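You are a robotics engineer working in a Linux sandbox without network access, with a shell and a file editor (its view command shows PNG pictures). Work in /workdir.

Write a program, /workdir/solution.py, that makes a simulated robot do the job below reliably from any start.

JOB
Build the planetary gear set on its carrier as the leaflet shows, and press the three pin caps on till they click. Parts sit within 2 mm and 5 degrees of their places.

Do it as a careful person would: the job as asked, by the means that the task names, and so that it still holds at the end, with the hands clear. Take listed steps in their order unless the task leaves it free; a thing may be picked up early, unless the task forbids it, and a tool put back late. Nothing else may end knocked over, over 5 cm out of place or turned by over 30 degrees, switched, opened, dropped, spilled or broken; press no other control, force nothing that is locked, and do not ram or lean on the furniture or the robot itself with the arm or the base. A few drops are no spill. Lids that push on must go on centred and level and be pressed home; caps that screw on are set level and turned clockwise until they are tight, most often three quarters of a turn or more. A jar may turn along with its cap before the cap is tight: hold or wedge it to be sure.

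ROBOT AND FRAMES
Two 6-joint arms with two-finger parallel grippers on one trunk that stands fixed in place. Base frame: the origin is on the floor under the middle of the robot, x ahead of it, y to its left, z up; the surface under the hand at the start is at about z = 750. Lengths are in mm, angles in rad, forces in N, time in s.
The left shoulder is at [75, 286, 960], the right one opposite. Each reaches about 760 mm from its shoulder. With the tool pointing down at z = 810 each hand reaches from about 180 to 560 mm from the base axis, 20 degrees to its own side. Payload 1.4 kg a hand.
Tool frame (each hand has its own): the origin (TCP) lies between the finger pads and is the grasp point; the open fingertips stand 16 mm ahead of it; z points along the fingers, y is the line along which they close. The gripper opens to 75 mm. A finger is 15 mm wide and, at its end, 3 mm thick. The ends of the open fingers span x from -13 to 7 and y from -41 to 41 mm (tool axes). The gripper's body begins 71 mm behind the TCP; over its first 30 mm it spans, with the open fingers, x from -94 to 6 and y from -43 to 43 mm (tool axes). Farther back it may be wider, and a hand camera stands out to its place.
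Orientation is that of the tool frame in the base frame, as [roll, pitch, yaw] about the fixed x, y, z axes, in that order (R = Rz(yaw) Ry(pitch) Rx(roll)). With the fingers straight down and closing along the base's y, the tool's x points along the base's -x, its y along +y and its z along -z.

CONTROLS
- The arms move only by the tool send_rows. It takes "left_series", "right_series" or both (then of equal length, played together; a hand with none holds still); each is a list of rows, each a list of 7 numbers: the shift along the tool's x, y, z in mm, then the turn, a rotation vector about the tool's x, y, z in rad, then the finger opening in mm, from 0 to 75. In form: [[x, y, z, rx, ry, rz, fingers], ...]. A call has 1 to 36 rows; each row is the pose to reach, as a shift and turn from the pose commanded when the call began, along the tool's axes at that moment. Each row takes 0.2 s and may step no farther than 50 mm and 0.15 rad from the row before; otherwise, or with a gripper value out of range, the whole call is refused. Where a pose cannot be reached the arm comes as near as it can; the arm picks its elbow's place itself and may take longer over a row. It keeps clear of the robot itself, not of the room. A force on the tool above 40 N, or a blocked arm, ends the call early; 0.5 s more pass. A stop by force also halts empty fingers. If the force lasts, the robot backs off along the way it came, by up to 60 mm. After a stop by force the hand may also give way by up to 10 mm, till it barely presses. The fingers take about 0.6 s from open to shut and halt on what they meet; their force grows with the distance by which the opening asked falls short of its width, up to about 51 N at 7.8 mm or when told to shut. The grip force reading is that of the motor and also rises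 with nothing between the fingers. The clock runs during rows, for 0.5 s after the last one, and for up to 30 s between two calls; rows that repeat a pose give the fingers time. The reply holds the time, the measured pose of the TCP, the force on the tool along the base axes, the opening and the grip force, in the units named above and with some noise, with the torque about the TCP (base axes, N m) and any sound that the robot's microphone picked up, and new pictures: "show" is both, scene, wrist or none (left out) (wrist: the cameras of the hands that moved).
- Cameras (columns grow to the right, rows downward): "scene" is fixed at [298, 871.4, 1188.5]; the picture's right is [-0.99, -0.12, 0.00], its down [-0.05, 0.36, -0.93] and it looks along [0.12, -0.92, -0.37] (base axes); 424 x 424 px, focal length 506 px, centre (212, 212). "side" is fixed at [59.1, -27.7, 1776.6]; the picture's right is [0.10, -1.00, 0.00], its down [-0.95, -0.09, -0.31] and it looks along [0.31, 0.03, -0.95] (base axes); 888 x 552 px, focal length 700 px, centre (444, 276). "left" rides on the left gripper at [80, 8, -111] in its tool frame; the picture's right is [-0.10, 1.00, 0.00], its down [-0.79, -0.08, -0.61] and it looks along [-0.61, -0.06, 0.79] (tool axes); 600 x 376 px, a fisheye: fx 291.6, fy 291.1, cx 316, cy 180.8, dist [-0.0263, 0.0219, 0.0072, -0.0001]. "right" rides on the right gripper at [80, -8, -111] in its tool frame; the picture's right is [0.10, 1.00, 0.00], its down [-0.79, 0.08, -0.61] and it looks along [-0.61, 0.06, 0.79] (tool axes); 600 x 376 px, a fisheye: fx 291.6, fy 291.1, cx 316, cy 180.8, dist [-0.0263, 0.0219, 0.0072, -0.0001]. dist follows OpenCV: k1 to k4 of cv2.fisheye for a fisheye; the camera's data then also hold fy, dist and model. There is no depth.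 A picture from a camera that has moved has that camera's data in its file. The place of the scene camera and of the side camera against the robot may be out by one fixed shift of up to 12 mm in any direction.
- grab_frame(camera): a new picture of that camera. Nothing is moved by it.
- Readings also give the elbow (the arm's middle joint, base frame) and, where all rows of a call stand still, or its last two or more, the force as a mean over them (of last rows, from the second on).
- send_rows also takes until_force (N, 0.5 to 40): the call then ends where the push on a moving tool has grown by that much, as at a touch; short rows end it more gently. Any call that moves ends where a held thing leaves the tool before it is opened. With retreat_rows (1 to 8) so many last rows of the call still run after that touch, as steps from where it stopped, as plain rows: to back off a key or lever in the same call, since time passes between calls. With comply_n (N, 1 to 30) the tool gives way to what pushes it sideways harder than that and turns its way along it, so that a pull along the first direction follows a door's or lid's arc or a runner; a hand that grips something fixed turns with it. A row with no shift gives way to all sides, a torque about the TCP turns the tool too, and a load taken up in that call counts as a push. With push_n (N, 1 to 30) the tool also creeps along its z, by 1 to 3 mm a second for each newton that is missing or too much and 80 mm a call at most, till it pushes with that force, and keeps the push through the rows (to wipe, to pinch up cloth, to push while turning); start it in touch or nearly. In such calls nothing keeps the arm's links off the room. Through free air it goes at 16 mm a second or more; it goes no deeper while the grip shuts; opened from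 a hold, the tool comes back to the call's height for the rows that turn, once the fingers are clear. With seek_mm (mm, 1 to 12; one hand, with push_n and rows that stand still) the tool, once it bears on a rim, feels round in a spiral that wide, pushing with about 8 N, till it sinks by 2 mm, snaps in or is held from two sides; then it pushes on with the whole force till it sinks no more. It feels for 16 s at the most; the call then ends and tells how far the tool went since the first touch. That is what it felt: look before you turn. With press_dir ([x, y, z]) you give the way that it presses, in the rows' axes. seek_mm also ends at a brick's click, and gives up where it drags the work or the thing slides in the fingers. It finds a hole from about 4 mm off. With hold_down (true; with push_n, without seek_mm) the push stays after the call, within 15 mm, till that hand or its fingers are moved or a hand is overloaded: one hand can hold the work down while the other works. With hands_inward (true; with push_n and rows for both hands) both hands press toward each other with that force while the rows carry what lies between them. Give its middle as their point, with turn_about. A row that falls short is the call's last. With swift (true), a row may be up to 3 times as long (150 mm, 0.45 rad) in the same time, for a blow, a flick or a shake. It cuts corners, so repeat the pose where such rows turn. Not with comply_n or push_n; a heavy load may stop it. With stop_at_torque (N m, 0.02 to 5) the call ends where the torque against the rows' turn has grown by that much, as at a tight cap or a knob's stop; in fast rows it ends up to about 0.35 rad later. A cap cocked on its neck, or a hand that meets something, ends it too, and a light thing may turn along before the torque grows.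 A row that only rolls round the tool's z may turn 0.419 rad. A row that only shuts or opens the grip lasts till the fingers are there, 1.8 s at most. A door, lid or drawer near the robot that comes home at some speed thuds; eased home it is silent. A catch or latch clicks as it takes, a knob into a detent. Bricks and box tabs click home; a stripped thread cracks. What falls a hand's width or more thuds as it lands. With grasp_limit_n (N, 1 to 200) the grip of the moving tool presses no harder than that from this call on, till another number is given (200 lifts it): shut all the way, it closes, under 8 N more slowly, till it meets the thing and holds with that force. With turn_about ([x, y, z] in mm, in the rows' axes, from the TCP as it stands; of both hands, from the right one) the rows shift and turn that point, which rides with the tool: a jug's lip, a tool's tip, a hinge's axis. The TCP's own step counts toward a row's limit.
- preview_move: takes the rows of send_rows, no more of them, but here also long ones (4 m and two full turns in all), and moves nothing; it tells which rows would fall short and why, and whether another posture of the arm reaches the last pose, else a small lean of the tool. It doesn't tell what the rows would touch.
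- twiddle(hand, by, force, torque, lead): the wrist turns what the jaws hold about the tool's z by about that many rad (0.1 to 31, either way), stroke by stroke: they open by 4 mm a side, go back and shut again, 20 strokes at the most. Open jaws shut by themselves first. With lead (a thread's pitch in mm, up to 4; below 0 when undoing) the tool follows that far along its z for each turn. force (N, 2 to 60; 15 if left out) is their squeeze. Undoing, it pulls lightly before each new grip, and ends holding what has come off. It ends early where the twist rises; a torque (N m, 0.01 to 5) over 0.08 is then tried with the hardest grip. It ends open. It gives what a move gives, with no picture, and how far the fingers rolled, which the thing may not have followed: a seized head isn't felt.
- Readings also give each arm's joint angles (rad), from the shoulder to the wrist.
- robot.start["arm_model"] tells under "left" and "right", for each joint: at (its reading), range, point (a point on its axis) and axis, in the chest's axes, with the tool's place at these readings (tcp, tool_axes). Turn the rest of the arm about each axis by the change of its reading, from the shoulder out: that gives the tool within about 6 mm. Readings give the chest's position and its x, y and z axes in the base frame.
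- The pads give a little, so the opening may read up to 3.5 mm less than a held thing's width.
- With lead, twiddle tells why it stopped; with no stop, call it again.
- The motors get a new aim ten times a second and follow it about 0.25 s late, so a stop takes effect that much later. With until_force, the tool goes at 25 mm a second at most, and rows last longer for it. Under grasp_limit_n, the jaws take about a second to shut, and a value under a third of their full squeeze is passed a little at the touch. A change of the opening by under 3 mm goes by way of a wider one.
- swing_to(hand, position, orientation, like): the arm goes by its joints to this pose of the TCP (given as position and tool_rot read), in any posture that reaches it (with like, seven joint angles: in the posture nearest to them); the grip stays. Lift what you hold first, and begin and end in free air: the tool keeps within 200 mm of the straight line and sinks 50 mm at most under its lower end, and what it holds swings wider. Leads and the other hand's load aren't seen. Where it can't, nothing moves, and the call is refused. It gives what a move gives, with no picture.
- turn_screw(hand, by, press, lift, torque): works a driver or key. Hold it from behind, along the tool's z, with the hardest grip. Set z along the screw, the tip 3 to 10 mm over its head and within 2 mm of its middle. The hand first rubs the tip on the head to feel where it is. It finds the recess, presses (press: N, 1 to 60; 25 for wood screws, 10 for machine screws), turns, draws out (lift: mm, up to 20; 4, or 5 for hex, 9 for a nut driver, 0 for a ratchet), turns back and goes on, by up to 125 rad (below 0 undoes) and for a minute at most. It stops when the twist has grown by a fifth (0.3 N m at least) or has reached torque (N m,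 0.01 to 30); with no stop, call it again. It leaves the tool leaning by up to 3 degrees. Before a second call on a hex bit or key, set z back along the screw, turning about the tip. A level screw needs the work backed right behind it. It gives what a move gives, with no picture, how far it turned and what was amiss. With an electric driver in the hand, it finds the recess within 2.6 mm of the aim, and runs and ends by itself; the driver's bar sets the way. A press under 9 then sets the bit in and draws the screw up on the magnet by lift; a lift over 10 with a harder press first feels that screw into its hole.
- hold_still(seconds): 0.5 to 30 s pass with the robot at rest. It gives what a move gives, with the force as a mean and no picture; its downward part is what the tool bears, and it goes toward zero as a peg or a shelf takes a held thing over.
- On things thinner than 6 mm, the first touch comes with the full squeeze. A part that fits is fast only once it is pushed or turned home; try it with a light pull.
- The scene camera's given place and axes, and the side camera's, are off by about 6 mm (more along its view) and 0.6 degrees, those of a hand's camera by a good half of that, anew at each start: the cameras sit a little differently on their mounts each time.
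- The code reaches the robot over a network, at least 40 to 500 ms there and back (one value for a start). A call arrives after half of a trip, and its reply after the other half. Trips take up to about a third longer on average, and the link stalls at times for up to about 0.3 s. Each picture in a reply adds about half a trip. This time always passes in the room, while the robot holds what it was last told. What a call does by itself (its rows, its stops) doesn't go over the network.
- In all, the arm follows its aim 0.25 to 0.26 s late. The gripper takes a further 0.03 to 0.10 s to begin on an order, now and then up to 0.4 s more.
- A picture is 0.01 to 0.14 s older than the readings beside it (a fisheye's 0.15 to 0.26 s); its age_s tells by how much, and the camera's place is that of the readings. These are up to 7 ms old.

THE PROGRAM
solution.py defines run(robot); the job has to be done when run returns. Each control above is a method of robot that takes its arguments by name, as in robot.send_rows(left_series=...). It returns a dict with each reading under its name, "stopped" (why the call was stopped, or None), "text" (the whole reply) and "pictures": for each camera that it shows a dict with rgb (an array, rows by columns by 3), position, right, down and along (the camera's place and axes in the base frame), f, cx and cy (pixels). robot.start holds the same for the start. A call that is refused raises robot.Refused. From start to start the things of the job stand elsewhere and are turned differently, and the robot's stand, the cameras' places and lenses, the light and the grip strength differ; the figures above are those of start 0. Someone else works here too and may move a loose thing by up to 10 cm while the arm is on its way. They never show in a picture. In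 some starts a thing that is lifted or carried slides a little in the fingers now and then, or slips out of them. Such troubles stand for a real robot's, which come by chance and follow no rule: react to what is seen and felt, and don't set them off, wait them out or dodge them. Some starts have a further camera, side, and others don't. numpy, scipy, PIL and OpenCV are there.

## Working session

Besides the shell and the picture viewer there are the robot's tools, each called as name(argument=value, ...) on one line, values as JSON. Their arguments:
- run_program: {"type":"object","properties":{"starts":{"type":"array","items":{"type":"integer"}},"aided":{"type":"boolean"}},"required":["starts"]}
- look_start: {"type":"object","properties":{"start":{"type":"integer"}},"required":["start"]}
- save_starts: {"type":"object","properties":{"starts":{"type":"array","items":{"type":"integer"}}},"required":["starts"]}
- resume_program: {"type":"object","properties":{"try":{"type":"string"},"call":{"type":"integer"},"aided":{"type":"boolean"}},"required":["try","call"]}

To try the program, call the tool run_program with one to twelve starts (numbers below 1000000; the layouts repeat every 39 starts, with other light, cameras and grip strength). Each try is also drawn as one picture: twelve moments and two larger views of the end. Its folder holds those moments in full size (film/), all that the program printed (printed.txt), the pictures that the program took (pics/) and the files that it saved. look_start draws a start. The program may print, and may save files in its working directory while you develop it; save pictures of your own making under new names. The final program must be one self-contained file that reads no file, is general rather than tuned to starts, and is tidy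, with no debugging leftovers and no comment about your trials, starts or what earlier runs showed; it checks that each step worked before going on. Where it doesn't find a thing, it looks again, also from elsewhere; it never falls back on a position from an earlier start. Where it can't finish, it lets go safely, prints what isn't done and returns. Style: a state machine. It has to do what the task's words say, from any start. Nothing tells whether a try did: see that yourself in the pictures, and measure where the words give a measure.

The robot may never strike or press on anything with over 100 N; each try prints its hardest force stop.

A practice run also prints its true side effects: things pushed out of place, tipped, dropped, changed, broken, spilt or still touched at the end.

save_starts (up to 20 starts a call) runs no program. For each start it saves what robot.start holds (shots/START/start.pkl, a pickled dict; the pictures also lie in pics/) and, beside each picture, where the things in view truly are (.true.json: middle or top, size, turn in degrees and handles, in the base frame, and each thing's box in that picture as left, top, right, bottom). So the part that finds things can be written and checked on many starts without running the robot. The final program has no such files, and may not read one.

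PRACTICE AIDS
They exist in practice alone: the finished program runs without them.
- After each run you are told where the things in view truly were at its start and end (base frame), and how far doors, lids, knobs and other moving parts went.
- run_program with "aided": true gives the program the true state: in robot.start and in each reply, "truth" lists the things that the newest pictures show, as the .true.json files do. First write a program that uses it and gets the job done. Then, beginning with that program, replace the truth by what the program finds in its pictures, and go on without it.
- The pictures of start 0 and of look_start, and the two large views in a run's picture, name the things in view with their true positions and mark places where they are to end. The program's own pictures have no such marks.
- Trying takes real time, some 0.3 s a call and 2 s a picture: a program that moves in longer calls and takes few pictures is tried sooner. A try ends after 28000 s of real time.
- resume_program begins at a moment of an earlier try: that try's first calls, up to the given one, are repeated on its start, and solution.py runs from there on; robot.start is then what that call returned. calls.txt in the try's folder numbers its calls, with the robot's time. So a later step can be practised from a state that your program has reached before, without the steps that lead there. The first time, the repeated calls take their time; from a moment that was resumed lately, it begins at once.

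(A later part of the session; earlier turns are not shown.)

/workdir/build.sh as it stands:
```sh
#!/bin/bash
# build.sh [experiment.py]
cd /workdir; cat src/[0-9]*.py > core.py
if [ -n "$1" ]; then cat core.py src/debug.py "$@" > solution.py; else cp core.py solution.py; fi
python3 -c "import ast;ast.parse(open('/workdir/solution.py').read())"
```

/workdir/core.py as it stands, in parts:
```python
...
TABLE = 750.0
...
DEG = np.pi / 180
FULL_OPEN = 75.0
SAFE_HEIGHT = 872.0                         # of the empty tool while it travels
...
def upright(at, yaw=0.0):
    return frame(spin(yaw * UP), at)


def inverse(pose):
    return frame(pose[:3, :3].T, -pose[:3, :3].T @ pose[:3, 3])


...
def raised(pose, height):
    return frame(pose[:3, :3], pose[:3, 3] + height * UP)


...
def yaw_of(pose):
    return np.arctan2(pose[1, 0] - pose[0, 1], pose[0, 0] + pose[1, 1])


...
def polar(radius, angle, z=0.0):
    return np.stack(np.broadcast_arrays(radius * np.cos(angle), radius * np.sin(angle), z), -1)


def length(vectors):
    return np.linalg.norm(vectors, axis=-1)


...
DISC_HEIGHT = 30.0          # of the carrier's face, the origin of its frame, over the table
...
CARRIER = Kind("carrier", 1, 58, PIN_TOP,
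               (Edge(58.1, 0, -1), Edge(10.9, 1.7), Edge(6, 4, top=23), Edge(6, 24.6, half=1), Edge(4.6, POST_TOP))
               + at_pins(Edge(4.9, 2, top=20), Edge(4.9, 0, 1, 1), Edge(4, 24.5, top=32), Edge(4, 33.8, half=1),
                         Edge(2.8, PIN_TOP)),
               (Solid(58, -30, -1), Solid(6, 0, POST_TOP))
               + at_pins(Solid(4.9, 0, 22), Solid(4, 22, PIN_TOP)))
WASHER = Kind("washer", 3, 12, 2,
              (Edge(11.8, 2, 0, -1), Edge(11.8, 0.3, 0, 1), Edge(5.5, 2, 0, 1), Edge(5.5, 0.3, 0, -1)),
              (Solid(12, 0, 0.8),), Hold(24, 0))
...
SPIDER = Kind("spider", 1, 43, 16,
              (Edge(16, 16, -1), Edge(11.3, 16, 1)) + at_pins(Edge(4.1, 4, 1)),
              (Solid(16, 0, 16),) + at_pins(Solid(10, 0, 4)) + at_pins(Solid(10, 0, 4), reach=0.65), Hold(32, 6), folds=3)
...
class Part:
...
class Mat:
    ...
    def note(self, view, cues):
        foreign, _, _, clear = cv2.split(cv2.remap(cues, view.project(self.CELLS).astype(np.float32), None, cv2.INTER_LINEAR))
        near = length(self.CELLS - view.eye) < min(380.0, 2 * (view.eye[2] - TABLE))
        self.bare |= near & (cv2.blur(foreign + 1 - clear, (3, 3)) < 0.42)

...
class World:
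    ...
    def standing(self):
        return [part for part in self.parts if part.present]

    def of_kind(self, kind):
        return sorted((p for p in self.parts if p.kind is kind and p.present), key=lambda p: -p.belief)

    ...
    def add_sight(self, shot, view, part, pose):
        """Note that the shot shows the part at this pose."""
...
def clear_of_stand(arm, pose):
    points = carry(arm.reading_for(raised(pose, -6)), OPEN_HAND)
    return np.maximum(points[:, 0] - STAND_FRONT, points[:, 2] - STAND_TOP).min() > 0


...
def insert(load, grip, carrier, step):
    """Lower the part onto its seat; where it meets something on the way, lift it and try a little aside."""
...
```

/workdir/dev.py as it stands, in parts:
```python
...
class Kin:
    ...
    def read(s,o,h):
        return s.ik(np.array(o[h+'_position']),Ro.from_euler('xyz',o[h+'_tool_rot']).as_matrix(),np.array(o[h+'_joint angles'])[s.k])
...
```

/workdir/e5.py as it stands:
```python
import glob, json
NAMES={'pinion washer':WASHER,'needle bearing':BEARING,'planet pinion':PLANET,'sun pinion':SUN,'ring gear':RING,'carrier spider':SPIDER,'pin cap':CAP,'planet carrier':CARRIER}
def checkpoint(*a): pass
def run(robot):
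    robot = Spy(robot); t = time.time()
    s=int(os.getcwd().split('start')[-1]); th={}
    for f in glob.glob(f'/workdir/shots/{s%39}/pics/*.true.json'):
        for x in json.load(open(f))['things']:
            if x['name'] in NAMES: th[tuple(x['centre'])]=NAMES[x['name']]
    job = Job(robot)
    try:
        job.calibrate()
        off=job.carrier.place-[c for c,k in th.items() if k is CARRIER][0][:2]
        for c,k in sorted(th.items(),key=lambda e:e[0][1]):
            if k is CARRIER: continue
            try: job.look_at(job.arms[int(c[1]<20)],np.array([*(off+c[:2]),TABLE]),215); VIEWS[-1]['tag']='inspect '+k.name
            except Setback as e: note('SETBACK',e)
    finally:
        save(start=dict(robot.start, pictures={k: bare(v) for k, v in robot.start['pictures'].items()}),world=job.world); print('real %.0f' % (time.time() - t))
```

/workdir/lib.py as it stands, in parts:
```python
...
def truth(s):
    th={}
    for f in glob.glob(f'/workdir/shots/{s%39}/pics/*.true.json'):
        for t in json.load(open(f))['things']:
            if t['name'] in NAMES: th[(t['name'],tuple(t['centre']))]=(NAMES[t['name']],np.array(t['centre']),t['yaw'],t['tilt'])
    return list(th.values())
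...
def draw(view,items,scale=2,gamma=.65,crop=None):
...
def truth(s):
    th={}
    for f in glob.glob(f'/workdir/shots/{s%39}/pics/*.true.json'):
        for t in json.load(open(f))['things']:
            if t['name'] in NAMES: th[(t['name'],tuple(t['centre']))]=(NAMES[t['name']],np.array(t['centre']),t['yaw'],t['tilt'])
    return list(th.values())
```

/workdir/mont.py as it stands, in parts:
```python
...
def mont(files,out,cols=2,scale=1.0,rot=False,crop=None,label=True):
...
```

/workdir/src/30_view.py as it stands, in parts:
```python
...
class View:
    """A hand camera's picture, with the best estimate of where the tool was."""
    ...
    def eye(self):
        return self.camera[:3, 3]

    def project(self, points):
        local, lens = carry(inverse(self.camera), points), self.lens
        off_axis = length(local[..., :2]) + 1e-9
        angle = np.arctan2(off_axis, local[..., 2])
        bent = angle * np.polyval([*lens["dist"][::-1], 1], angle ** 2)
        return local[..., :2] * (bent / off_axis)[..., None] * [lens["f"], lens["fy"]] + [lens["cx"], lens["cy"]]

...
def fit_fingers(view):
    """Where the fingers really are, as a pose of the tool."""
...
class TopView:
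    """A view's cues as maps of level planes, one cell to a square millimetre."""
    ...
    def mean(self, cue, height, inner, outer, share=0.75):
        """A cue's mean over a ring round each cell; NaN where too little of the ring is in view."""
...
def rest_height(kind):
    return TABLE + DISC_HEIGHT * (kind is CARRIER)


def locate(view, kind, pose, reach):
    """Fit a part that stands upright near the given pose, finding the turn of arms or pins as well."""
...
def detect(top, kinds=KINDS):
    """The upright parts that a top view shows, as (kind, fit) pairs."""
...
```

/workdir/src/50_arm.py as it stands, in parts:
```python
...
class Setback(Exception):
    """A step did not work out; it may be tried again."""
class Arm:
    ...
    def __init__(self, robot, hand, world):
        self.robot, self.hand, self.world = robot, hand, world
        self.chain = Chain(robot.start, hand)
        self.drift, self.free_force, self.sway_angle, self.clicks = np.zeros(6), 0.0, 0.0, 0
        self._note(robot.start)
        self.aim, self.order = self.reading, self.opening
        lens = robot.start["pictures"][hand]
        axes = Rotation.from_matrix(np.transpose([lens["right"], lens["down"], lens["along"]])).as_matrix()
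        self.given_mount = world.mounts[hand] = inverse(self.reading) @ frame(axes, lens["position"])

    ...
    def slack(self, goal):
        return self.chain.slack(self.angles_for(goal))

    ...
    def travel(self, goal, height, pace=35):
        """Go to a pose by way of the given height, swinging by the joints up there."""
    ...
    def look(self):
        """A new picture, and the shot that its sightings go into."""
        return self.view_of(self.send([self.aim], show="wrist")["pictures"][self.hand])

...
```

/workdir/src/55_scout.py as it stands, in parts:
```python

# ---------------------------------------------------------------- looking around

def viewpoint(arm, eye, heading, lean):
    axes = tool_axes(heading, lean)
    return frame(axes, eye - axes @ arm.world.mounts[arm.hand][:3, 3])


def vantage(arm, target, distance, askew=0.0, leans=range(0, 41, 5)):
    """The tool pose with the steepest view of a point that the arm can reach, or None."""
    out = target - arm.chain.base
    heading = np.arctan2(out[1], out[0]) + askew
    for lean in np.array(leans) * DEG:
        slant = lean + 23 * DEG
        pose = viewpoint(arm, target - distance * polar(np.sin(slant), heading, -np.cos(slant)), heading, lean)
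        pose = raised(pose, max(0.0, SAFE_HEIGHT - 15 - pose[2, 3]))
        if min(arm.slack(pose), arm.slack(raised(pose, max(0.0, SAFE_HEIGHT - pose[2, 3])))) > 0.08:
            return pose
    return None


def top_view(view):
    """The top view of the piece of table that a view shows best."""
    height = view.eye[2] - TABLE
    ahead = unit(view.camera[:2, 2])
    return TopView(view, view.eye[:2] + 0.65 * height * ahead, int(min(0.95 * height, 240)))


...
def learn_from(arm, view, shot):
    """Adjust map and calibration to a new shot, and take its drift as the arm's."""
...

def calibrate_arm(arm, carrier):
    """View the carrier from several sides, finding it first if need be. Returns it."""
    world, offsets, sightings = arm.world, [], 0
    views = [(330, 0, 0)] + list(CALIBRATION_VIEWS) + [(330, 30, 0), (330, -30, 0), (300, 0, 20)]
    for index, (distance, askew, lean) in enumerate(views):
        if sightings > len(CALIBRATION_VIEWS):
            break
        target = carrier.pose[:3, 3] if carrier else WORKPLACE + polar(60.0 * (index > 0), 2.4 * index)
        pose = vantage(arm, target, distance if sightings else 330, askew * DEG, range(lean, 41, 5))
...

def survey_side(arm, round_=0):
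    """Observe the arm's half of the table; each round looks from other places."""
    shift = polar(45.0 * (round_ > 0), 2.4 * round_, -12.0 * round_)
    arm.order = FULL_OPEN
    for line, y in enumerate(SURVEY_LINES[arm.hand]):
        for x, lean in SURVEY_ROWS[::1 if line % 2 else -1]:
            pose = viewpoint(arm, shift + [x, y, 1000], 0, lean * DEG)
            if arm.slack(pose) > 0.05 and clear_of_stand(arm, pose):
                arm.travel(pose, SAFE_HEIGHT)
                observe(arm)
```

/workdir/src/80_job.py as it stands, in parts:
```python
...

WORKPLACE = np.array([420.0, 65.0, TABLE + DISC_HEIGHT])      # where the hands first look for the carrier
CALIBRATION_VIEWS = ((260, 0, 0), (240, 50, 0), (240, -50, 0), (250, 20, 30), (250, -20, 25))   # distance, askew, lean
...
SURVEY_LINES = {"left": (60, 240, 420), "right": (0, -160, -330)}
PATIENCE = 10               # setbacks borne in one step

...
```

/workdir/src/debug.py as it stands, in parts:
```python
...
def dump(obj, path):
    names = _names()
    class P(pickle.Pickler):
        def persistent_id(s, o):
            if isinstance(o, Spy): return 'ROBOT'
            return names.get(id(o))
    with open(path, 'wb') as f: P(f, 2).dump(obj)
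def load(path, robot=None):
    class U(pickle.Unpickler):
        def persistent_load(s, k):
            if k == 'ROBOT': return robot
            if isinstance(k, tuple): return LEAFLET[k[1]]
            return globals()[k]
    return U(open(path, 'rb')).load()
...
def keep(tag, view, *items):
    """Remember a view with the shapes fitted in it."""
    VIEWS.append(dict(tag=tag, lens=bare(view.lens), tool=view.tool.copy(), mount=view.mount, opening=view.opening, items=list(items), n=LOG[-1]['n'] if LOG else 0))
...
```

```bash
cd /workdir && python3 - <<'E'
p='src/55_scout.py';s=open(p).read()
old=s[s.index("def vantage("):s.index("def top_view")]
new='''def vantage(arm, target, distance, askew=0.0, least_lean=0, floor=SAFE_HEIGHT):
    """The tool pose with the steepest view of a point that the arm can reach, or None."""
    out = target - arm.chain.base
    heading = np.arctan2(out[1], out[0]) + askew
    for lean in np.arange(least_lean, 41, 5) * DEG:
        slant = lean + 23 * DEG
        pose = viewpoint(arm, target - distance * polar(np.sin(slant), heading, -np.cos(slant)), heading, lean)
        pose = raised(pose, max(0.0, floor - pose[2, 3]))
        if arm.slack(pose) > 0.08 and clear_of_stand(arm, pose):
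            return pose
    return None


'''
s=s.replace(old,new)
old=s[s.index("def calibrate_arm("):s.index("def survey_side")]
new='''def calibrate_camera(arm, views):
    """Set the camera's place on the hand by where its pictures show the open fingers."""
    lens = dict(views[0].lens, rgb=np.mean([view.rgb for view in views], 0))
    fit = fit_fingers(View(lens, np.eye(4), arm.given_mount, views[0].opening))
    note("mount", arm.hand, fit.pose[:3, 3], fit.support)
    if fit.support > 0.45:
        views[-1].mount = arm.world.mounts[arm.hand] = inverse(fit.pose) @ arm.given_mount


def calibrate_arm(arm, carrier):
    """View the carrier from several sides, finding it first if need be. Returns it."""
    world, views, sightings = arm.world, [], 0
    arm.order = FULL_OPEN
    for index, (distance, askew, lean) in enumerate(CALIBRATION_VIEWS):
        target = carrier.pose[:3, 3] if carrier else WORKPLACE + polar(70.0 * (index > 0), 2.4 * index)
        pose = vantage(arm, target, distance if sightings else 330, askew * DEG, lean, SAFE_HEIGHT + 20)
        if pose is None or sightings == 6:
            continue
        arm.travel(pose, SAFE_HEIGHT + 20)
        view, shot = arm.look()
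        views.append(view)
        calibrate_camera(arm, views)
        found = detect(TopView(view, target[:2], 130 if sightings else 200), [CARRIER])
        note("calib", arm.hand, index, [(f.pose[:3, 3], f.support) for _, f in found])
        keep("calib", view, *[(CARRIER, f.pose, "%.2f" % f.support) for _, f in found])
        for _, fit in found[:1]:
            if carrier is None:
                carrier = Part(CARRIER, upright([*fit.pose[:2, 3], rest_height(CARRIER)], yaw_of(fit.pose)), 9, trusted=True)
                world.parts.append(carrier)
            world.add_sight(shot, view, carrier, fit.pose)
            learn_from(arm, view, shot)
            sightings += 1
    if sightings < 2:
        raise Setback("the carrier is not in sight")
    return carrier


'''
s=s.replace(old,new)
s=s.replace('''# ---------------------------------------------------------------- looking around
''','''# ---------------------------------------------------------------- looking around

WORKPLACE = np.array([420.0, 65.0, TABLE + DISC_HEIGHT])      # where the hands first look for the carrier
CALIBRATION_VIEWS = ((330, 0, 0), (260, 0, 0), (240, 50, 0), (240, -50, 0), (250, 20, 30), (250, -20, 25),
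                     (300, 30, 0), (300, -30, 0), (300, 0, 20))                   # distance, askew, least lean
SURVEY_ROWS = ((150, 0), (255, 0), (350, 8), (395, 25))       # the camera's x and the hand's lean
SURVEY_LINES = {"left": (60, 240, 420), "right": (0, -160, -330)}

''')
open(p,'w').write(s)
p='src/80_job.py';s=open(p).read()
s=s[:s.index("WORKPLACE =")]+s[s.index("PATIENCE ="):]
open(p,'w').write(s)
p='src/50_arm.py';s=open(p).read()
s=s.replace("self.aim, self.order = self.reading, self.opening","self.aim, self.order = self.reading, FULL_OPEN")
open(p,'w').write(s)
p='e5.py';s=open(p).read()
s=s.replace("off=job.carrier.place-[c for c,k in th.items() if k is CARRIER][0][:2]","off=np.zeros(2)").replace("    finally:","    except Exception as e: print('EXC',repr(e))\n    finally:")
open(p,'w').write(s)
E
./build.sh e5.py
```

```text
(no output)
```

run_program(starts=[40,42,48,51,54,56,60,69,2,9])

```text
start 40: the program ran to its end; ended at 214 s after 103 calls; force stops 0; side effects: none; picture: runs/016_start40/film.png
truly, at the start (base frame, mm): pinion washer middle [380.0, 91.0, 751.0], turned -96.0 degrees; needle bearing middle [312.0, 65.0, 760.0], turned -35.0 degrees; planet pinion middle [611.0, 53.0, 760.0], turned -69.0 degrees; pinion washer middle [474.0, 32.0, 751.0], turned -108.0 degrees; needle bearing middle [356.0, 38.0, 760.0], turned 22.0 degrees; planet pinion middle [517.0, -25.0, 760.0], turned -141.0 degrees; pinion washer middle [371.0, -55.0, 751.0], turned -100.0 degrees; needle bearing middle [511.0, -137.0, 760.0], turned 100.0 degrees; planet pinion middle [351.0, 272.0, 760.0], turned -137.0 degrees; sun pinion middle [617.0, 186.0, 773.0], turned 122.0 degrees; ring gear middle [584.0, 464.0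, 759.0], turned 71.0 degrees; carrier spider middle [377.0, 409.0, 758.0], turned -174.0 degrees; pin cap middle [373.0, 147.0, 755.0], turned 6.0 degrees; pin cap middle [440.0, 80.0, 755.0], turned -22.0 degrees; pin cap middle [301.0, -77.0, 755.0], turned -168.0 degrees; planet carrier middle [495.0, 165.0, 786.0], turned -90.0 degrees
truly, at the end (base frame, mm): pinion washer middle [380.0, 91.0, 751.0], turned -96.0 degrees; needle bearing middle [312.0, 65.0, 760.0], turned -35.0 degrees; planet pinion middle [611.0, 53.0, 760.0], turned -69.0 degrees; pinion washer middle [474.0, 32.0, 751.0], turned -108.0 degrees; needle bearing middle [356.0, 38.0, 760.0], turned 22.0 degrees; planet pinion middle [517.0, -25.0, 760.0], turned -141.0 degrees; pinion washer middle [371.0, -55.0, 751.0], turned -100.0 degrees; needle bearing middle [511.0, -137.0, 760.0], turned 100.0 degrees; planet pinion middle [351.0, 272.0, 760.0], turned -137.0 degrees; sun pinion middle [617.0, 186.0, 773.0], turned 122.0 degrees; ring gear middle [584.0, 464.0, 759.0], turned 71.0 degrees; carrier spider middle [377.0, 409.0, 758.0], turned -174.0 degrees; pin cap middle [373.0, 147.0, 755.0], turned 6.0 degrees; pin cap middle [440.0, 80.0, 755.0], turned -22.0 degrees; pin cap middle [301.0, -77.0, 755.0], turned -168.0 degrees; red plug middle [360.0, -312.0, 758.0], turned 0.0 degrees
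real 344

start 42: the program ran to its end; ended at 214 s after 101 calls; force stops 0; side effects: none; picture: runs/016_start42/film.png
truly, at the start (base frame, mm): pinion washer middle [348.0, 1.0, 751.0], turned -83.0 degrees; needle bearing middle [262.0, 198.0, 760.0], turned 75.0 degrees; planet pinion middle [246.0, -102.0, 760.0], turned 61.0 degrees; pinion washer middle [313.0, -58.0, 751.0], turned -68.0 degrees; needle bearing middle [351.0, 127.0, 760.0], turned -10.0 degrees; planet pinion middle [515.0, -195.0, 760.0], turned 125.0 degrees; pinion washer middle [445.0, -141.0, 751.0], turned -57.0 degrees; needle bearing middle [270.0, -267.0, 760.0], turned 97.0 degrees; planet pinion middle [466.0, -55.0, 760.0], turned -37.0 degrees; sun pinion middle [313.0, 187.0, 773.0], turned -14.0 degrees; ring gear middle [501.0, 242.0, 759.0], turned -97.0 degrees; carrier spider middle [289.0, 295.0, 758.0], turned 116.0 degrees; pin cap middle [379.0, 179.0, 755.0], turned 160.0 degrees; pin cap middle [557.0, -59.0, 755.0], turned 15.0 degrees; pin cap middle [328.0, -105.0, 755.0], turned 22.0 degrees; red plug middle [310.0, -412.0, 758.0], turned 0.0 degrees
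truly, at the end (base frame, mm): pinion washer middle [348.0, 1.0, 751.0], turned -83.0 degrees; needle bearing middle [262.0, 198.0, 760.0], turned 75.0 degrees; planet pinion middle [246.0, -102.0, 760.0], turned 61.0 degrees; pinion washer middle [313.0, -58.0, 751.0], turned -68.0 degrees; needle bearing middle [351.0, 127.0, 760.0], turned -10.0 degrees; planet pinion middle [515.0, -195.0, 760.0], turned 125.0 degrees; pinion washer middle [445.0, -141.0, 751.0], turned -57.0 degrees; needle bearing middle [270.0, -267.0, 760.0], turned 97.0 degrees; planet pinion middle [466.0, -55.0, 760.0], turned -37.0 degrees; sun pinion middle [313.0, 187.0, 773.0], turned -14.0 degrees; ring gear middle [501.0, 242.0, 759.0], turned -97.0 degrees; carrier spider middle [289.0, 295.0, 758.0], turned 116.0 degrees; pin cap middle [379.0, 179.0, 755.0], turned 160.0 degrees; pin cap middle [557.0, -59.0, 755.0], turned 15.0 degrees; pin cap middle [328.0, -105.0, 755.0], turned 22.0 degrees; red plug middle [310.0, -412.0, 758.0], turned 0.0 degrees
real 352

start 48: the program ran to its end; ended at 219 s after 101 calls; force stops 0; side effects: none; picture: runs/016_start48/film.png
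truly, at the start (base frame, mm): pinion washer middle [347.0, -11.0, 751.0], turned -115.0 degrees; needle bearing middle [455.0, -182.0, 760.0], turned 74.0 degrees; planet pinion middle [494.0, -91.0, 760.0], turned 112.0 degrees; pinion washer middle [443.0, -100.0, 751.0], turned -85.0 degrees; needle bearing middle [581.0, 182.0, 760.0], turned 135.0 degrees; planet pinion middle [351.0, -92.0, 760.0], turned -62.0 degrees; pinion washer middle [520.0, -158.0, 751.0], turned -104.0 degrees; needle bearing middle [398.0, -241.0, 760.0], turned 101.0 degrees; planet pinion middle [550.0, -31.0, 760.0], turned 76.0 degrees; sun pinion middle [347.0, 383.0, 773.0], turned 98.0 degrees; ring gear middle [501.0, 319.0, 759.0], turned 13.0 degrees; carrier spider middle [330.0, 131.0, 758.0], turned -117.0 degrees; pin cap middle [468.0, -24.0, 755.0], turned -113.0 degrees; pin cap middle [636.0, 110.0, 755.0], turned 146.0 degrees; pin cap middle [378.0, 40.0, 755.0], turned 52.0 degrees; planet carrier middle [495.0, 115.0, 786.0], turned -90.0 degrees
truly, at the end (base frame, mm): pinion washer middle [347.0, -11.0, 751.0], turned -115.0 degrees; needle bearing middle [455.0, -182.0, 760.0], turned 74.0 degrees; planet pinion middle [494.0, -91.0, 760.0], turned 112.0 degrees; pinion washer middle [443.0, -100.0, 751.0], turned -85.0 degrees; needle bearing middle [581.0, 182.0, 760.0], turned 135.0 degrees; planet pinion middle [351.0, -92.0, 760.0], turned -62.0 degrees; pinion washer middle [520.0, -158.0, 751.0], turned -104.0 degrees; needle bearing middle [398.0, -241.0, 760.0], turned 101.0 degrees; planet pinion middle [550.0, -31.0, 760.0], turned 76.0 degrees; sun pinion middle [347.0, 383.0, 773.0], turned 98.0 degrees; ring gear middle [501.0, 319.0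, 759.0], turned 13.0 degrees; carrier spider middle [330.0, 131.0, 758.0], turned -117.0 degrees; pin cap middle [468.0, -24.0, 755.0], turned -113.0 degrees; pin cap middle [636.0, 110.0, 755.0], turned 146.0 degrees; pin cap middle [378.0, 40.0, 755.0], turned 52.0 degrees; red plug middle [360.0, -362.0, 758.0], turned 0.0 degrees
real 355

start 51: the program ran to its end; ended at 217 s after 102 calls; force stops 0; side effects: none; picture: runs/016_start51/film.png
truly, at the start (base frame, mm): pinion washer middle [428.0, -91.0, 756.0], turned -90.0 degrees; needle bearing middle [477.0, -158.0, 760.0], turned -23.0 degrees; planet pinion middle [514.0, -106.0, 760.0], turned 28.0 degrees; pinion washer middle [519.0, -213.0, 751.0], turned -111.0 degrees; needle bearing middle [398.0, -40.0, 760.0], turned -52.0 degrees; planet pinion middle [312.0, -48.0, 760.0], turned -80.0 degrees; pinion washer middle [381.0, -227.0, 751.0], turned -105.0 degrees; needle bearing middle [321.0, -187.0, 760.0], turned 124.0 degrees; planet pinion middle [289.0, -136.0, 760.0], turned -173.0 degrees; sun pinion middle [342.0, 237.0, 773.0], turned 69.0 degrees; ring gear middle [550.0, 180.0, 759.0], turned -20.0 degrees; carrier spider middle [362.0, 107.0, 758.0], turned 149.0 degrees; pin cap middle [720.0, -206.0, 755.0], turned 33.0 degrees; pin cap middle [637.0, -167.0, 755.0], turned 15.0 degrees; pin cap middle [616.0, -246.0, 755.0], turned -11.0 degrees; red plug middle [360.0, -462.0, 758.0], turned 0.0 degrees
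truly, at the end (base frame, mm): pinion washer middle [428.0, -91.0, 756.0], turned -90.0 degrees; needle bearing middle [477.0, -158.0, 760.0], turned -23.0 degrees; planet pinion middle [514.0, -106.0, 760.0], turned 28.0 degrees; pinion washer middle [519.0, -213.0, 751.0], turned -111.0 degrees; needle bearing middle [398.0, -40.0, 760.0], turned -52.0 degrees; planet pinion middle [312.0, -48.0, 760.0], turned -80.0 degrees; pinion washer middle [381.0, -227.0, 751.0], turned -105.0 degrees; needle bearing middle [321.0, -187.0, 760.0], turned 124.0 degrees; planet pinion middle [289.0, -136.0, 760.0], turned -173.0 degrees; sun pinion middle [342.0, 237.0, 773.0], turned 69.0 degrees; ring gear middle [550.0, 180.0, 759.0], turned -20.0 degrees; carrier spider middle [362.0, 107.0, 758.0], turned 149.0 degrees; pin cap middle [720.0, -206.0, 755.0], turned 33.0 degrees; pin cap middle [637.0, -167.0, 755.0], turned 15.0 degrees; pin cap middle [616.0, -246.0, 755.0], turned -11.0 degrees; red plug middle [360.0, -462.0, 758.0], turned 0.0 degrees
real 357

start 54: the program ran to its end; ended at 236 s after 101 calls; force stops 0; side effects: none; picture: runs/016_start54/film.png
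truly, at the start (base frame, mm): pinion washer middle [405.0, -3.0, 751.0], turned -116.0 degrees; needle bearing middle [592.0, 85.0, 760.0], turned -171.0 degrees; planet pinion middle [551.0, -1.0, 760.0], turned 164.0 degrees; pinion washer middle [352.0, 40.0, 751.0], turned -121.0 degrees; needle bearing middle [264.0, -107.0, 760.0], turned 7.0 degrees; planet pinion middle [307.0, 99.0, 760.0], turned -170.0 degrees; pinion washer middle [416.0, -59.0, 751.0], turned -100.0 degrees; needle bearing middle [441.0, -103.0, 760.0], turned 134.0 degrees; planet pinion middle [255.0, 28.0, 760.0], turned -145.0 degrees; sun pinion middle [362.0, 219.0, 773.0], turned -144.0 degrees; ring gear middle [528.0, 340.0, 759.0], turned -20.0 degrees; carrier spider middle [299.0, 329.0, 758.0], turned 153.0 degrees; pin cap middle [234.0, 150.0, 755.0], turned -4.0 degrees; pin cap middle [322.0, -7.0, 755.0], turned -138.0 degrees; pin cap middle [617.0, -163.0, 755.0], turned 101.0 degrees; red plug middle [310.0, -362.0, 758.0], turned 0.0 degrees
truly, at the end (base frame, mm): pinion washer middle [405.0, -3.0, 751.0], turned -116.0 degrees; needle bearing middle [592.0, 85.0, 760.0], turned -171.0 degrees; planet pinion middle [551.0, -1.0, 760.0], turned 164.0 degrees; pinion washer middle [352.0, 40.0, 751.0], turned -121.0 degrees; needle bearing middle [264.0, -107.0, 760.0], turned 7.0 degrees; planet pinion middle [307.0, 99.0, 760.0], turned -170.0 degrees; pinion washer middle [416.0, -59.0, 751.0], turned -100.0 degrees; needle bearing middle [441.0, -103.0, 760.0], turned 134.0 degrees; planet pinion middle [255.0, 28.0, 760.0], turned -145.0 degrees; sun pinion middle [362.0, 219.0, 773.0], turned -144.0 degrees; ring gear middle [528.0, 340.0, 759.0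], turned -20.0 degrees; carrier spider middle [299.0, 329.0, 758.0], turned 153.0 degrees; pin cap middle [234.0, 150.0, 755.0], turned -4.0 degrees; pin cap middle [322.0, -7.0, 755.0], turned -138.0 degrees; pin cap middle [617.0, -163.0, 755.0], turned 101.0 degrees; red plug middle [310.0, -362.0, 758.0], turned 0.0 degrees
real 364

start 56: the program ran to its end; ended at 243 s after 105 calls; force stops 0; side effects: none; picture: runs/016_start56/film.png
truly, at the start (base frame, mm): pinion washer middle [510.0, -165.0, 751.0], turned -128.0 degrees; needle bearing middle [428.0, -208.0, 760.0], turned 62.0 degrees; planet pinion middle [574.0, 8.0, 760.0], turned -87.0 degrees; pinion washer middle [506.0, -82.0, 751.0], turned -110.0 degrees; needle bearing middle [333.0, -225.0, 760.0], turned 167.0 degrees; planet pinion middle [291.0, -23.0, 760.0], turned -82.0 degrees; pinion washer middle [456.0, -136.0, 751.0], turned -52.0 degrees; needle bearing middle [419.0, -384.0, 760.0], turned 15.0 degrees; planet pinion middle [541.0, -223.0, 760.0], turned 23.0 degrees; sun pinion middle [290.0, -82.0, 773.0], turned -157.0 degrees; ring gear middle [315.0, 161.0, 759.0], turned 104.0 degrees; carrier spider middle [326.0, 304.0, 758.0], turned 78.0 degrees; pin cap middle [258.0, -160.0, 755.0], turned 129.0 degrees; pin cap middle [381.0, -327.0, 755.0], turned -142.0 degrees; pin cap middle [443.0, -249.0, 755.0], turned -108.0 degrees; planet carrier middle [445.0, 15.0, 786.0], turned -90.0 degrees
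truly, at the end (base frame, mm): pinion washer middle [510.0, -165.0, 751.0], turned -128.0 degrees; needle bearing middle [428.0, -208.0, 760.0], turned 62.0 degrees; planet pinion middle [574.0, 8.0, 760.0], turned -87.0 degrees; pinion washer middle [506.0, -82.0, 751.0], turned -110.0 degrees; needle bearing middle [333.0, -225.0, 760.0], turned 167.0 degrees; planet pinion middle [291.0, -23.0, 760.0], turned -82.0 degrees; pinion washer middle [456.0, -136.0, 751.0], turned -52.0 degrees; needle bearing middle [419.0, -384.0, 760.0], turned 15.0 degrees; planet pinion middle [541.0, -223.0, 760.0], turned 23.0 degrees; sun pinion middle [290.0, -82.0, 773.0], turned -157.0 degrees; ring gear middle [315.0, 161.0, 759.0], turned 104.0 degrees; carrier spider middle [326.0, 304.0, 758.0], turned 78.0 degrees; pin cap middle [258.0, -160.0, 755.0], turned 129.0 degrees; pin cap middle [381.0, -327.0, 755.0], turned -142.0 degrees; pin cap middle [443.0, -249.0, 755.0], turned -108.0 degrees; red plug middle [310.0, -462.0, 758.0], turned 0.0 degrees
real 373

start 60: the program ran to its end; ended at 218 s after 101 calls; force stops 0; side effects: none; picture: runs/016_start60/film.png
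truly, at the start (base frame, mm): pinion washer middle [459.0, -131.0, 751.0], turned -94.0 degrees; needle bearing middle [311.0, -323.0, 760.0], turned 139.0 degrees; planet pinion middle [455.0, -329.0, 760.0], turned -9.0 degrees; pinion washer middle [382.0, -107.0, 760.0], turned -96.0 degrees; needle bearing middle [519.0, -90.0, 760.0], turned -57.0 degrees; planet pinion middle [347.0, 113.0, 760.0], turned 61.0 degrees; pinion washer middle [282.0, -131.0, 751.0], turned -58.0 degrees; needle bearing middle [472.0, -173.0, 760.0], turned 4.0 degrees; planet pinion middle [624.0, -247.0, 760.0], turned 87.0 degrees; sun pinion middle [282.0, -45.0, 773.0], turned 37.0 degrees; ring gear middle [438.0, 237.0, 759.0], turned 97.0 degrees; carrier spider middle [284.0, 235.0, 758.0], turned 69.0 degrees; pin cap middle [568.0, -146.0, 755.0], turned -19.0 degrees; pin cap middle [490.0, -239.0, 755.0], turned -85.0 degrees; pin cap middle [430.0, -244.0, 755.0], turned -115.0 degrees; planet carrier middle [445.0, 15.0, 786.0], turned -90.0 degrees
truly, at the end (base frame, mm): pinion washer middle [459.0, -131.0, 751.0], turned -94.0 degrees; needle bearing middle [311.0, -323.0, 760.0], turned 139.0 degrees; planet pinion middle [455.0, -329.0, 760.0], turned -9.0 degrees; pinion washer middle [382.0, -107.0, 760.0], turned -96.0 degrees; needle bearing middle [519.0, -90.0, 760.0], turned -57.0 degrees; planet pinion middle [347.0, 113.0, 760.0], turned 61.0 degrees; pinion washer middle [282.0, -131.0, 751.0], turned -58.0 degrees; needle bearing middle [472.0, -173.0, 760.0], turned 4.0 degrees; planet pinion middle [624.0, -247.0, 760.0], turned 87.0 degrees; sun pinion middle [282.0, -45.0, 773.0], turned 37.0 degrees; ring gear middle [438.0, 237.0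, 759.0], turned 97.0 degrees; carrier spider middle [284.0, 235.0, 758.0], turned 69.0 degrees; pin cap middle [568.0, -146.0, 755.0], turned -19.0 degrees; pin cap middle [490.0, -239.0, 755.0], turned -85.0 degrees; pin cap middle [430.0, -244.0, 755.0], turned -115.0 degrees; planet carrier middle [445.0, 15.0, 786.0], turned -90.0 degrees
real 363

start 69: the program ran to its end; ended at 265 s after 103 calls; force stops 0; side effects: none; picture: runs/016_start69/film.png
truly, at the start (base frame, mm): pinion washer middle [377.0, -73.0, 751.0], turned -75.0 degrees; needle bearing middle [546.0, -169.0, 760.0], turned -78.0 degrees; planet pinion middle [576.0, -81.0, 760.0], turned 168.0 degrees; pinion washer middle [424.0, -97.0, 762.0], turned -94.0 degrees; needle bearing middle [300.0, 15.0, 760.0], turned 61.0 degrees; planet pinion middle [368.0, -281.0, 760.0], turned -33.0 degrees; pinion washer middle [457.0, -215.0, 751.0], turned -91.0 degrees; needle bearing middle [328.0, -74.0, 760.0], turned 37.0 degrees; planet pinion middle [370.0, 41.0, 760.0], turned 149.0 degrees; sun pinion middle [392.0, 290.0, 773.0], turned -35.0 degrees; ring gear middle [567.0, 245.0, 759.0], turned -67.0 degrees; carrier spider middle [374.0, 200.0, 758.0], turned -12.0 degrees; pin cap middle [329.0, -140.0, 755.0], turned 98.0 degrees; pin cap middle [503.0, -99.0, 755.0], turned 32.0 degrees; pin cap middle [580.0, -140.0, 755.0], turned 93.0 degrees; planet carrier middle [495.0, 65.0, 786.0], turned -90.0 degrees
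truly, at the end (base frame, mm): pinion washer middle [377.0, -73.0, 751.0], turned -75.0 degrees; needle bearing middle [546.0, -169.0, 760.0], turned -78.0 degrees; planet pinion middle [576.0, -81.0, 760.0], turned 168.0 degrees; pinion washer middle [424.0, -97.0, 762.0], turned -94.0 degrees; needle bearing middle [300.0, 15.0, 760.0], turned 61.0 degrees; planet pinion middle [368.0, -281.0, 760.0], turned -33.0 degrees; pinion washer middle [457.0, -215.0, 751.0], turned -91.0 degrees; needle bearing middle [328.0, -74.0, 760.0], turned 37.0 degrees; planet pinion middle [370.0, 41.0, 760.0], turned 149.0 degrees; sun pinion middle [392.0, 290.0, 773.0], turned -35.0 degrees; ring gear middle [567.0, 245.0, 759.0], turned -67.0 degrees; carrier spider middle [374.0, 200.0, 758.0], turned -12.0 degrees; pin cap middle [329.0, -140.0, 755.0], turned 98.0 degrees; pin cap middle [503.0, -99.0, 755.0], turned 32.0 degrees; pin cap middle [580.0, -140.0, 755.0], turned 93.0 degrees; red plug middle [360.0, -412.0, 758.0], turned 0.0 degrees
real 384

start 2: the program ran to its end; ended at 233 s after 101 calls; force stops 0; side effects: none; picture: runs/016_start2/film.png
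truly, at the start (base frame, mm): pinion washer middle [368.0, -79.0, 751.0], turned -80.0 degrees; needle bearing middle [242.0, 85.0, 760.0], turned 22.0 degrees; planet pinion middle [263.0, 141.0, 760.0], turned -129.0 degrees; pinion washer middle [244.0, -40.0, 751.0], turned -100.0 degrees; needle bearing middle [392.0, -33.0, 760.0], turned 60.0 degrees; planet pinion middle [227.0, -205.0, 760.0], turned 82.0 degrees; pinion washer middle [342.0, -145.0, 751.0], turned -91.0 degrees; needle bearing middle [381.0, -219.0, 760.0], turned -109.0 degrees; planet pinion middle [522.0, 52.0, 760.0], turned 84.0 degrees; sun pinion middle [516.0, 118.0, 773.0], turned -41.0 degrees; ring gear middle [446.0, 236.0, 759.0], turned 97.0 degrees; carrier spider middle [255.0, 313.0, 758.0], turned 146.0 degrees; pin cap middle [229.0, 22.0, 755.0], turned 37.0 degrees; pin cap middle [405.0, -174.0, 755.0], turned 25.0 degrees; pin cap middle [265.0, -120.0, 755.0], turned -172.0 degrees; planet carrier middle [395.0, 65.0, 786.0], turned -90.0 degrees
truly, at the end (base frame, mm): pinion washer middle [368.0, -79.0, 751.0], turned -80.0 degrees; needle bearing middle [242.0, 85.0, 760.0], turned 22.0 degrees; planet pinion middle [263.0, 141.0, 760.0], turned -129.0 degrees; pinion washer middle [244.0, -40.0, 751.0], turned -100.0 degrees; needle bearing middle [392.0, -33.0, 760.0], turned 60.0 degrees; planet pinion middle [227.0, -205.0, 760.0], turned 82.0 degrees; pinion washer middle [342.0, -145.0, 751.0], turned -91.0 degrees; needle bearing middle [381.0, -219.0, 760.0], turned -109.0 degrees; planet pinion middle [522.0, 52.0, 760.0], turned 84.0 degrees; sun pinion middle [516.0, 118.0, 773.0], turned -41.0 degrees; ring gear middle [446.0, 236.0, 759.0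], turned 97.0 degrees; carrier spider middle [255.0, 313.0, 758.0], turned 146.0 degrees; pin cap middle [229.0, 22.0, 755.0], turned 37.0 degrees; pin cap middle [405.0, -174.0, 755.0], turned 25.0 degrees; pin cap middle [265.0, -120.0, 755.0], turned -172.0 degrees; yellow plug middle [305.0, -412.0, 758.0], turned 0.0 degrees
real 366

start 9: the program ran to its end; ended at 230 s after 101 calls; force stops 0; side effects: none; picture: runs/016_start9/film.png
truly, at the start (base frame, mm): pinion washer middle [347.0, -11.0, 751.0], turned -115.0 degrees; needle bearing middle [456.0, -182.0, 760.0], turned 75.0 degrees; planet pinion middle [494.0, -91.0, 760.0], turned 112.0 degrees; pinion washer middle [443.0, -100.0, 751.0], turned -85.0 degrees; needle bearing middle [581.0, 182.0, 760.0], turned 135.0 degrees; planet pinion middle [351.0, -92.0, 760.0], turned -62.0 degrees; pinion washer middle [520.0, -158.0, 751.0], turned -104.0 degrees; needle bearing middle [398.0, -241.0, 760.0], turned 101.0 degrees; planet pinion middle [550.0, -30.0, 760.0], turned 76.0 degrees; sun pinion middle [347.0, 383.0, 773.0], turned 98.0 degrees; ring gear middle [501.0, 319.0, 759.0], turned 13.0 degrees; carrier spider middle [330.0, 132.0, 758.0], turned -117.0 degrees; pin cap middle [468.0, -23.0, 755.0], turned -112.0 degrees; pin cap middle [636.0, 111.0, 755.0], turned 146.0 degrees; pin cap middle [378.0, 40.0, 755.0], turned 52.0 degrees; red plug middle [360.0, -362.0, 758.0], turned 0.0 degrees
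truly, at the end (base frame, mm): pinion washer middle [347.0, -11.0, 751.0], turned -115.0 degrees; needle bearing middle [456.0, -182.0, 760.0], turned 75.0 degrees; planet pinion middle [494.0, -91.0, 760.0], turned 112.0 degrees; pinion washer middle [443.0, -100.0, 751.0], turned -85.0 degrees; needle bearing middle [581.0, 182.0, 760.0], turned 135.0 degrees; planet pinion middle [351.0, -92.0, 760.0], turned -62.0 degrees; pinion washer middle [520.0, -158.0, 751.0], turned -104.0 degrees; needle bearing middle [398.0, -241.0, 760.0], turned 101.0 degrees; planet pinion middle [550.0, -30.0, 760.0], turned 76.0 degrees; sun pinion middle [347.0, 383.0, 773.0], turned 98.0 degrees; ring gear middle [501.0, 319.0, 759.0], turned 13.0 degrees; carrier spider middle [330.0, 132.0, 758.0], turned -117.0 degrees; pin cap middle [468.0, -23.0, 755.0], turned -112.0 degrees; pin cap middle [636.0, 111.0, 755.0], turned 146.0 degrees; pin cap middle [378.0, 40.0, 755.0], turned 52.0 degrees; red plug middle [360.0, -362.0, 758.0], turned 0.0 degrees
real 360
```

```bash
cd /workdir && cat > evalmap.py <<'E'
import sys;sys.path.insert(0,'/workdir')
from show import *
def map_vs_truth(parts,s,verbose=True):
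    T=[t for t in truth(s) if t[0] is not CARRIER];P=[p for p in parts if p.kind is not CARRIER]
    pairs=[(t,p) for t in T for p in P if p.kind is t[0] and length(p.place-t[1][:2])<20 and p.belief>1.5 and p.kind is not SPIDER]
    X=np.array([[*t[1][:2],1] for t,p in pairs]);Y=np.array([p.place for t,p in pairs]);w=np.ones(len(X))
    for _ in range(4): A=np.linalg.lstsq(X*w[:,None],Y*w[:,None],rcond=None)[0];r=length(X@A-Y);w=1/(1+(r/2)**2)
    return A,r
def labelled(s,A):
    out=[]
    for k,c,yaw,tilt in truth(s):
        if k is CARRIER: continue
        c=c.astype(float).copy();pose=upright([*(np.r_[c[:2],1]@A),TABLE]);
        if k is WASHER: pose[2,3]=c[2]-1
        out.append((k,pose,tilt,yaw))
    return out
if __name__=='__main__':
  for d in sorted(glob.glob('runs/%s*'%sys.argv[1])):
    D=views(d);s=D['startno'];W=D['world'];A,r=map_vs_truth(W.standing(),s);L=labelled(s,A)
    pickle.dump(A,open(d+'/A.pkl','wb'))
    used=set();miss=[]
    for k,pose,tilt,yaw in L:
        c=[p for p in W.of_kind(k) if length(p.place-pose[:2,3])<(16 if k is SPIDER else 7)]
        if c: used.add(c[0]);
        if not c or c[0].belief<1.5: miss.append('%s(%d,%d,%d)%s'%(k.name,*pose[:3,3],'%.1f'%c[0].belief if c else ''))
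    print(s,'res %.1f'%np.median(r),'scale',np.diag(A)[:2],'MISS',*miss,'FALSE',*['%s%.1f'%(p.kind.name[:3],p.belief) for p in W.standing() if p not in used and p.kind is not CARRIER and p.belief>0.5], open(d+'/notes.txt').read().count('SETBACK'))
E
python3 evalmap.py 016
```

```text
2 res 0.5 scale [1. 1.] MISS spider(252,309,750)1.2 FALSE cap0.6 cap1.2 pla1.8 cap1.4 cap0.9 cap2.0 cap0.7 pla1.7 cap0.7 cap2.0 0
40 res 0.4 scale [1. 1.] MISS FALSE cap2.1 cap0.8 cap0.7 pla1.2 pla1.4 0
42 res 0.3 scale [1. 1.] MISS spider(291,300,750)0.2 FALSE cap3.1 cap1.4 cap1.2 0
48 res 0.4 scale [1. 1.] MISS FALSE cap3.8 cap0.5 cap1.0 cap0.6 pla0.5 cap1.3 cap1.0 bea0.8 0
51 res 0.3 scale [1. 1.] MISS washer(416,-97,755)1.2 FALSE cap2.5 cap0.9 bea0.7 cap1.8 cap0.6 pla1.1 cap1.0 0
54 res 0.4 scale [1. 1.] MISS spider(302,331,750)0.3 FALSE cap3.4 cap2.7 cap4.0 cap0.8 pla0.9 cap0.8 0
56 res 0.1 scale [1. 1.] MISS FALSE pla0.6 cap1.3 cap1.1 cap1.5 cap1.4 0
60 res 0.2 scale [1. 1.] MISS washer(381,-110,759) FALSE cap3.2 cap3.9 cap0.8 cap0.6 cap0.7 cap0.7 0
69 res 0.4 scale [1. 1.] MISS FALSE cap2.0 cap1.1 cap0.9 cap0.7 cap1.0 0
9 res 0.3 scale [1. 1.] MISS FALSE cap3.7 cap1.1 cap0.8 0
```

```bash
cd /workdir && python3 - <<'E'
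import sys;sys.path.insert(0,'/workdir')
from evalmap import *
ims=[]
for d in sorted(glob.glob('runs/016*'))[:8]:
    D=views(d);L=labelled(D['startno'],pickle.load(open(d+'/A.pkl','rb')))
    pose=[l[1] for l in L if l[0] is SPIDER][0]
    v=[v for v in D['VIEWS'] if v['tag']=='inspect spider'][0];vw=v['view']
    f=locate(vw,SPIDER,pose,14);print(d,f.support,f.pose[:3,3]-pose[:3,3],yaw_of(f.pose)/DEG)
    u=vw.project(f.pose[:3,3]+[0,0,5]).astype(int);x0=max(0,u[0]-68);y0=max(0,u[1]-68)
    ims.append(draw(vw,[(SPIDER,f.pose)],3,crop=(x0,y0,x0+136,y0+136)))
mont(ims,'v/a.png',cols=4)
E
```

```text
runs/016_start2 0.4970414201183432 [ 1.37 -4.16  9.81] 24.195310452492762
runs/016_start40 0.47928994082840237 [4.15 0.66 7.07] -53.96876392083796
runs/016_start42 0.44970414201183434 [-1.07 -6.95  7.21] -1.5987939126758675
runs/016_start48 0.47928994082840237 [0.95 6.64 7.52] 3.5655537852338304
runs/016_start51 0.514792899408284 [ 3.79 -2.66  6.99] 28.581129105845225
runs/016_start54 0.47928994082840237 [ 3.06 -3.65  8.47] 31.60548968225056
runs/016_start56 0.3727810650887574 [-3.02 -7.09  5.5 ] -42.7010189643707
runs/016_start60 0.46153846153846156 [-4.65 -5.9   5.76] -50.98941057231904
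```

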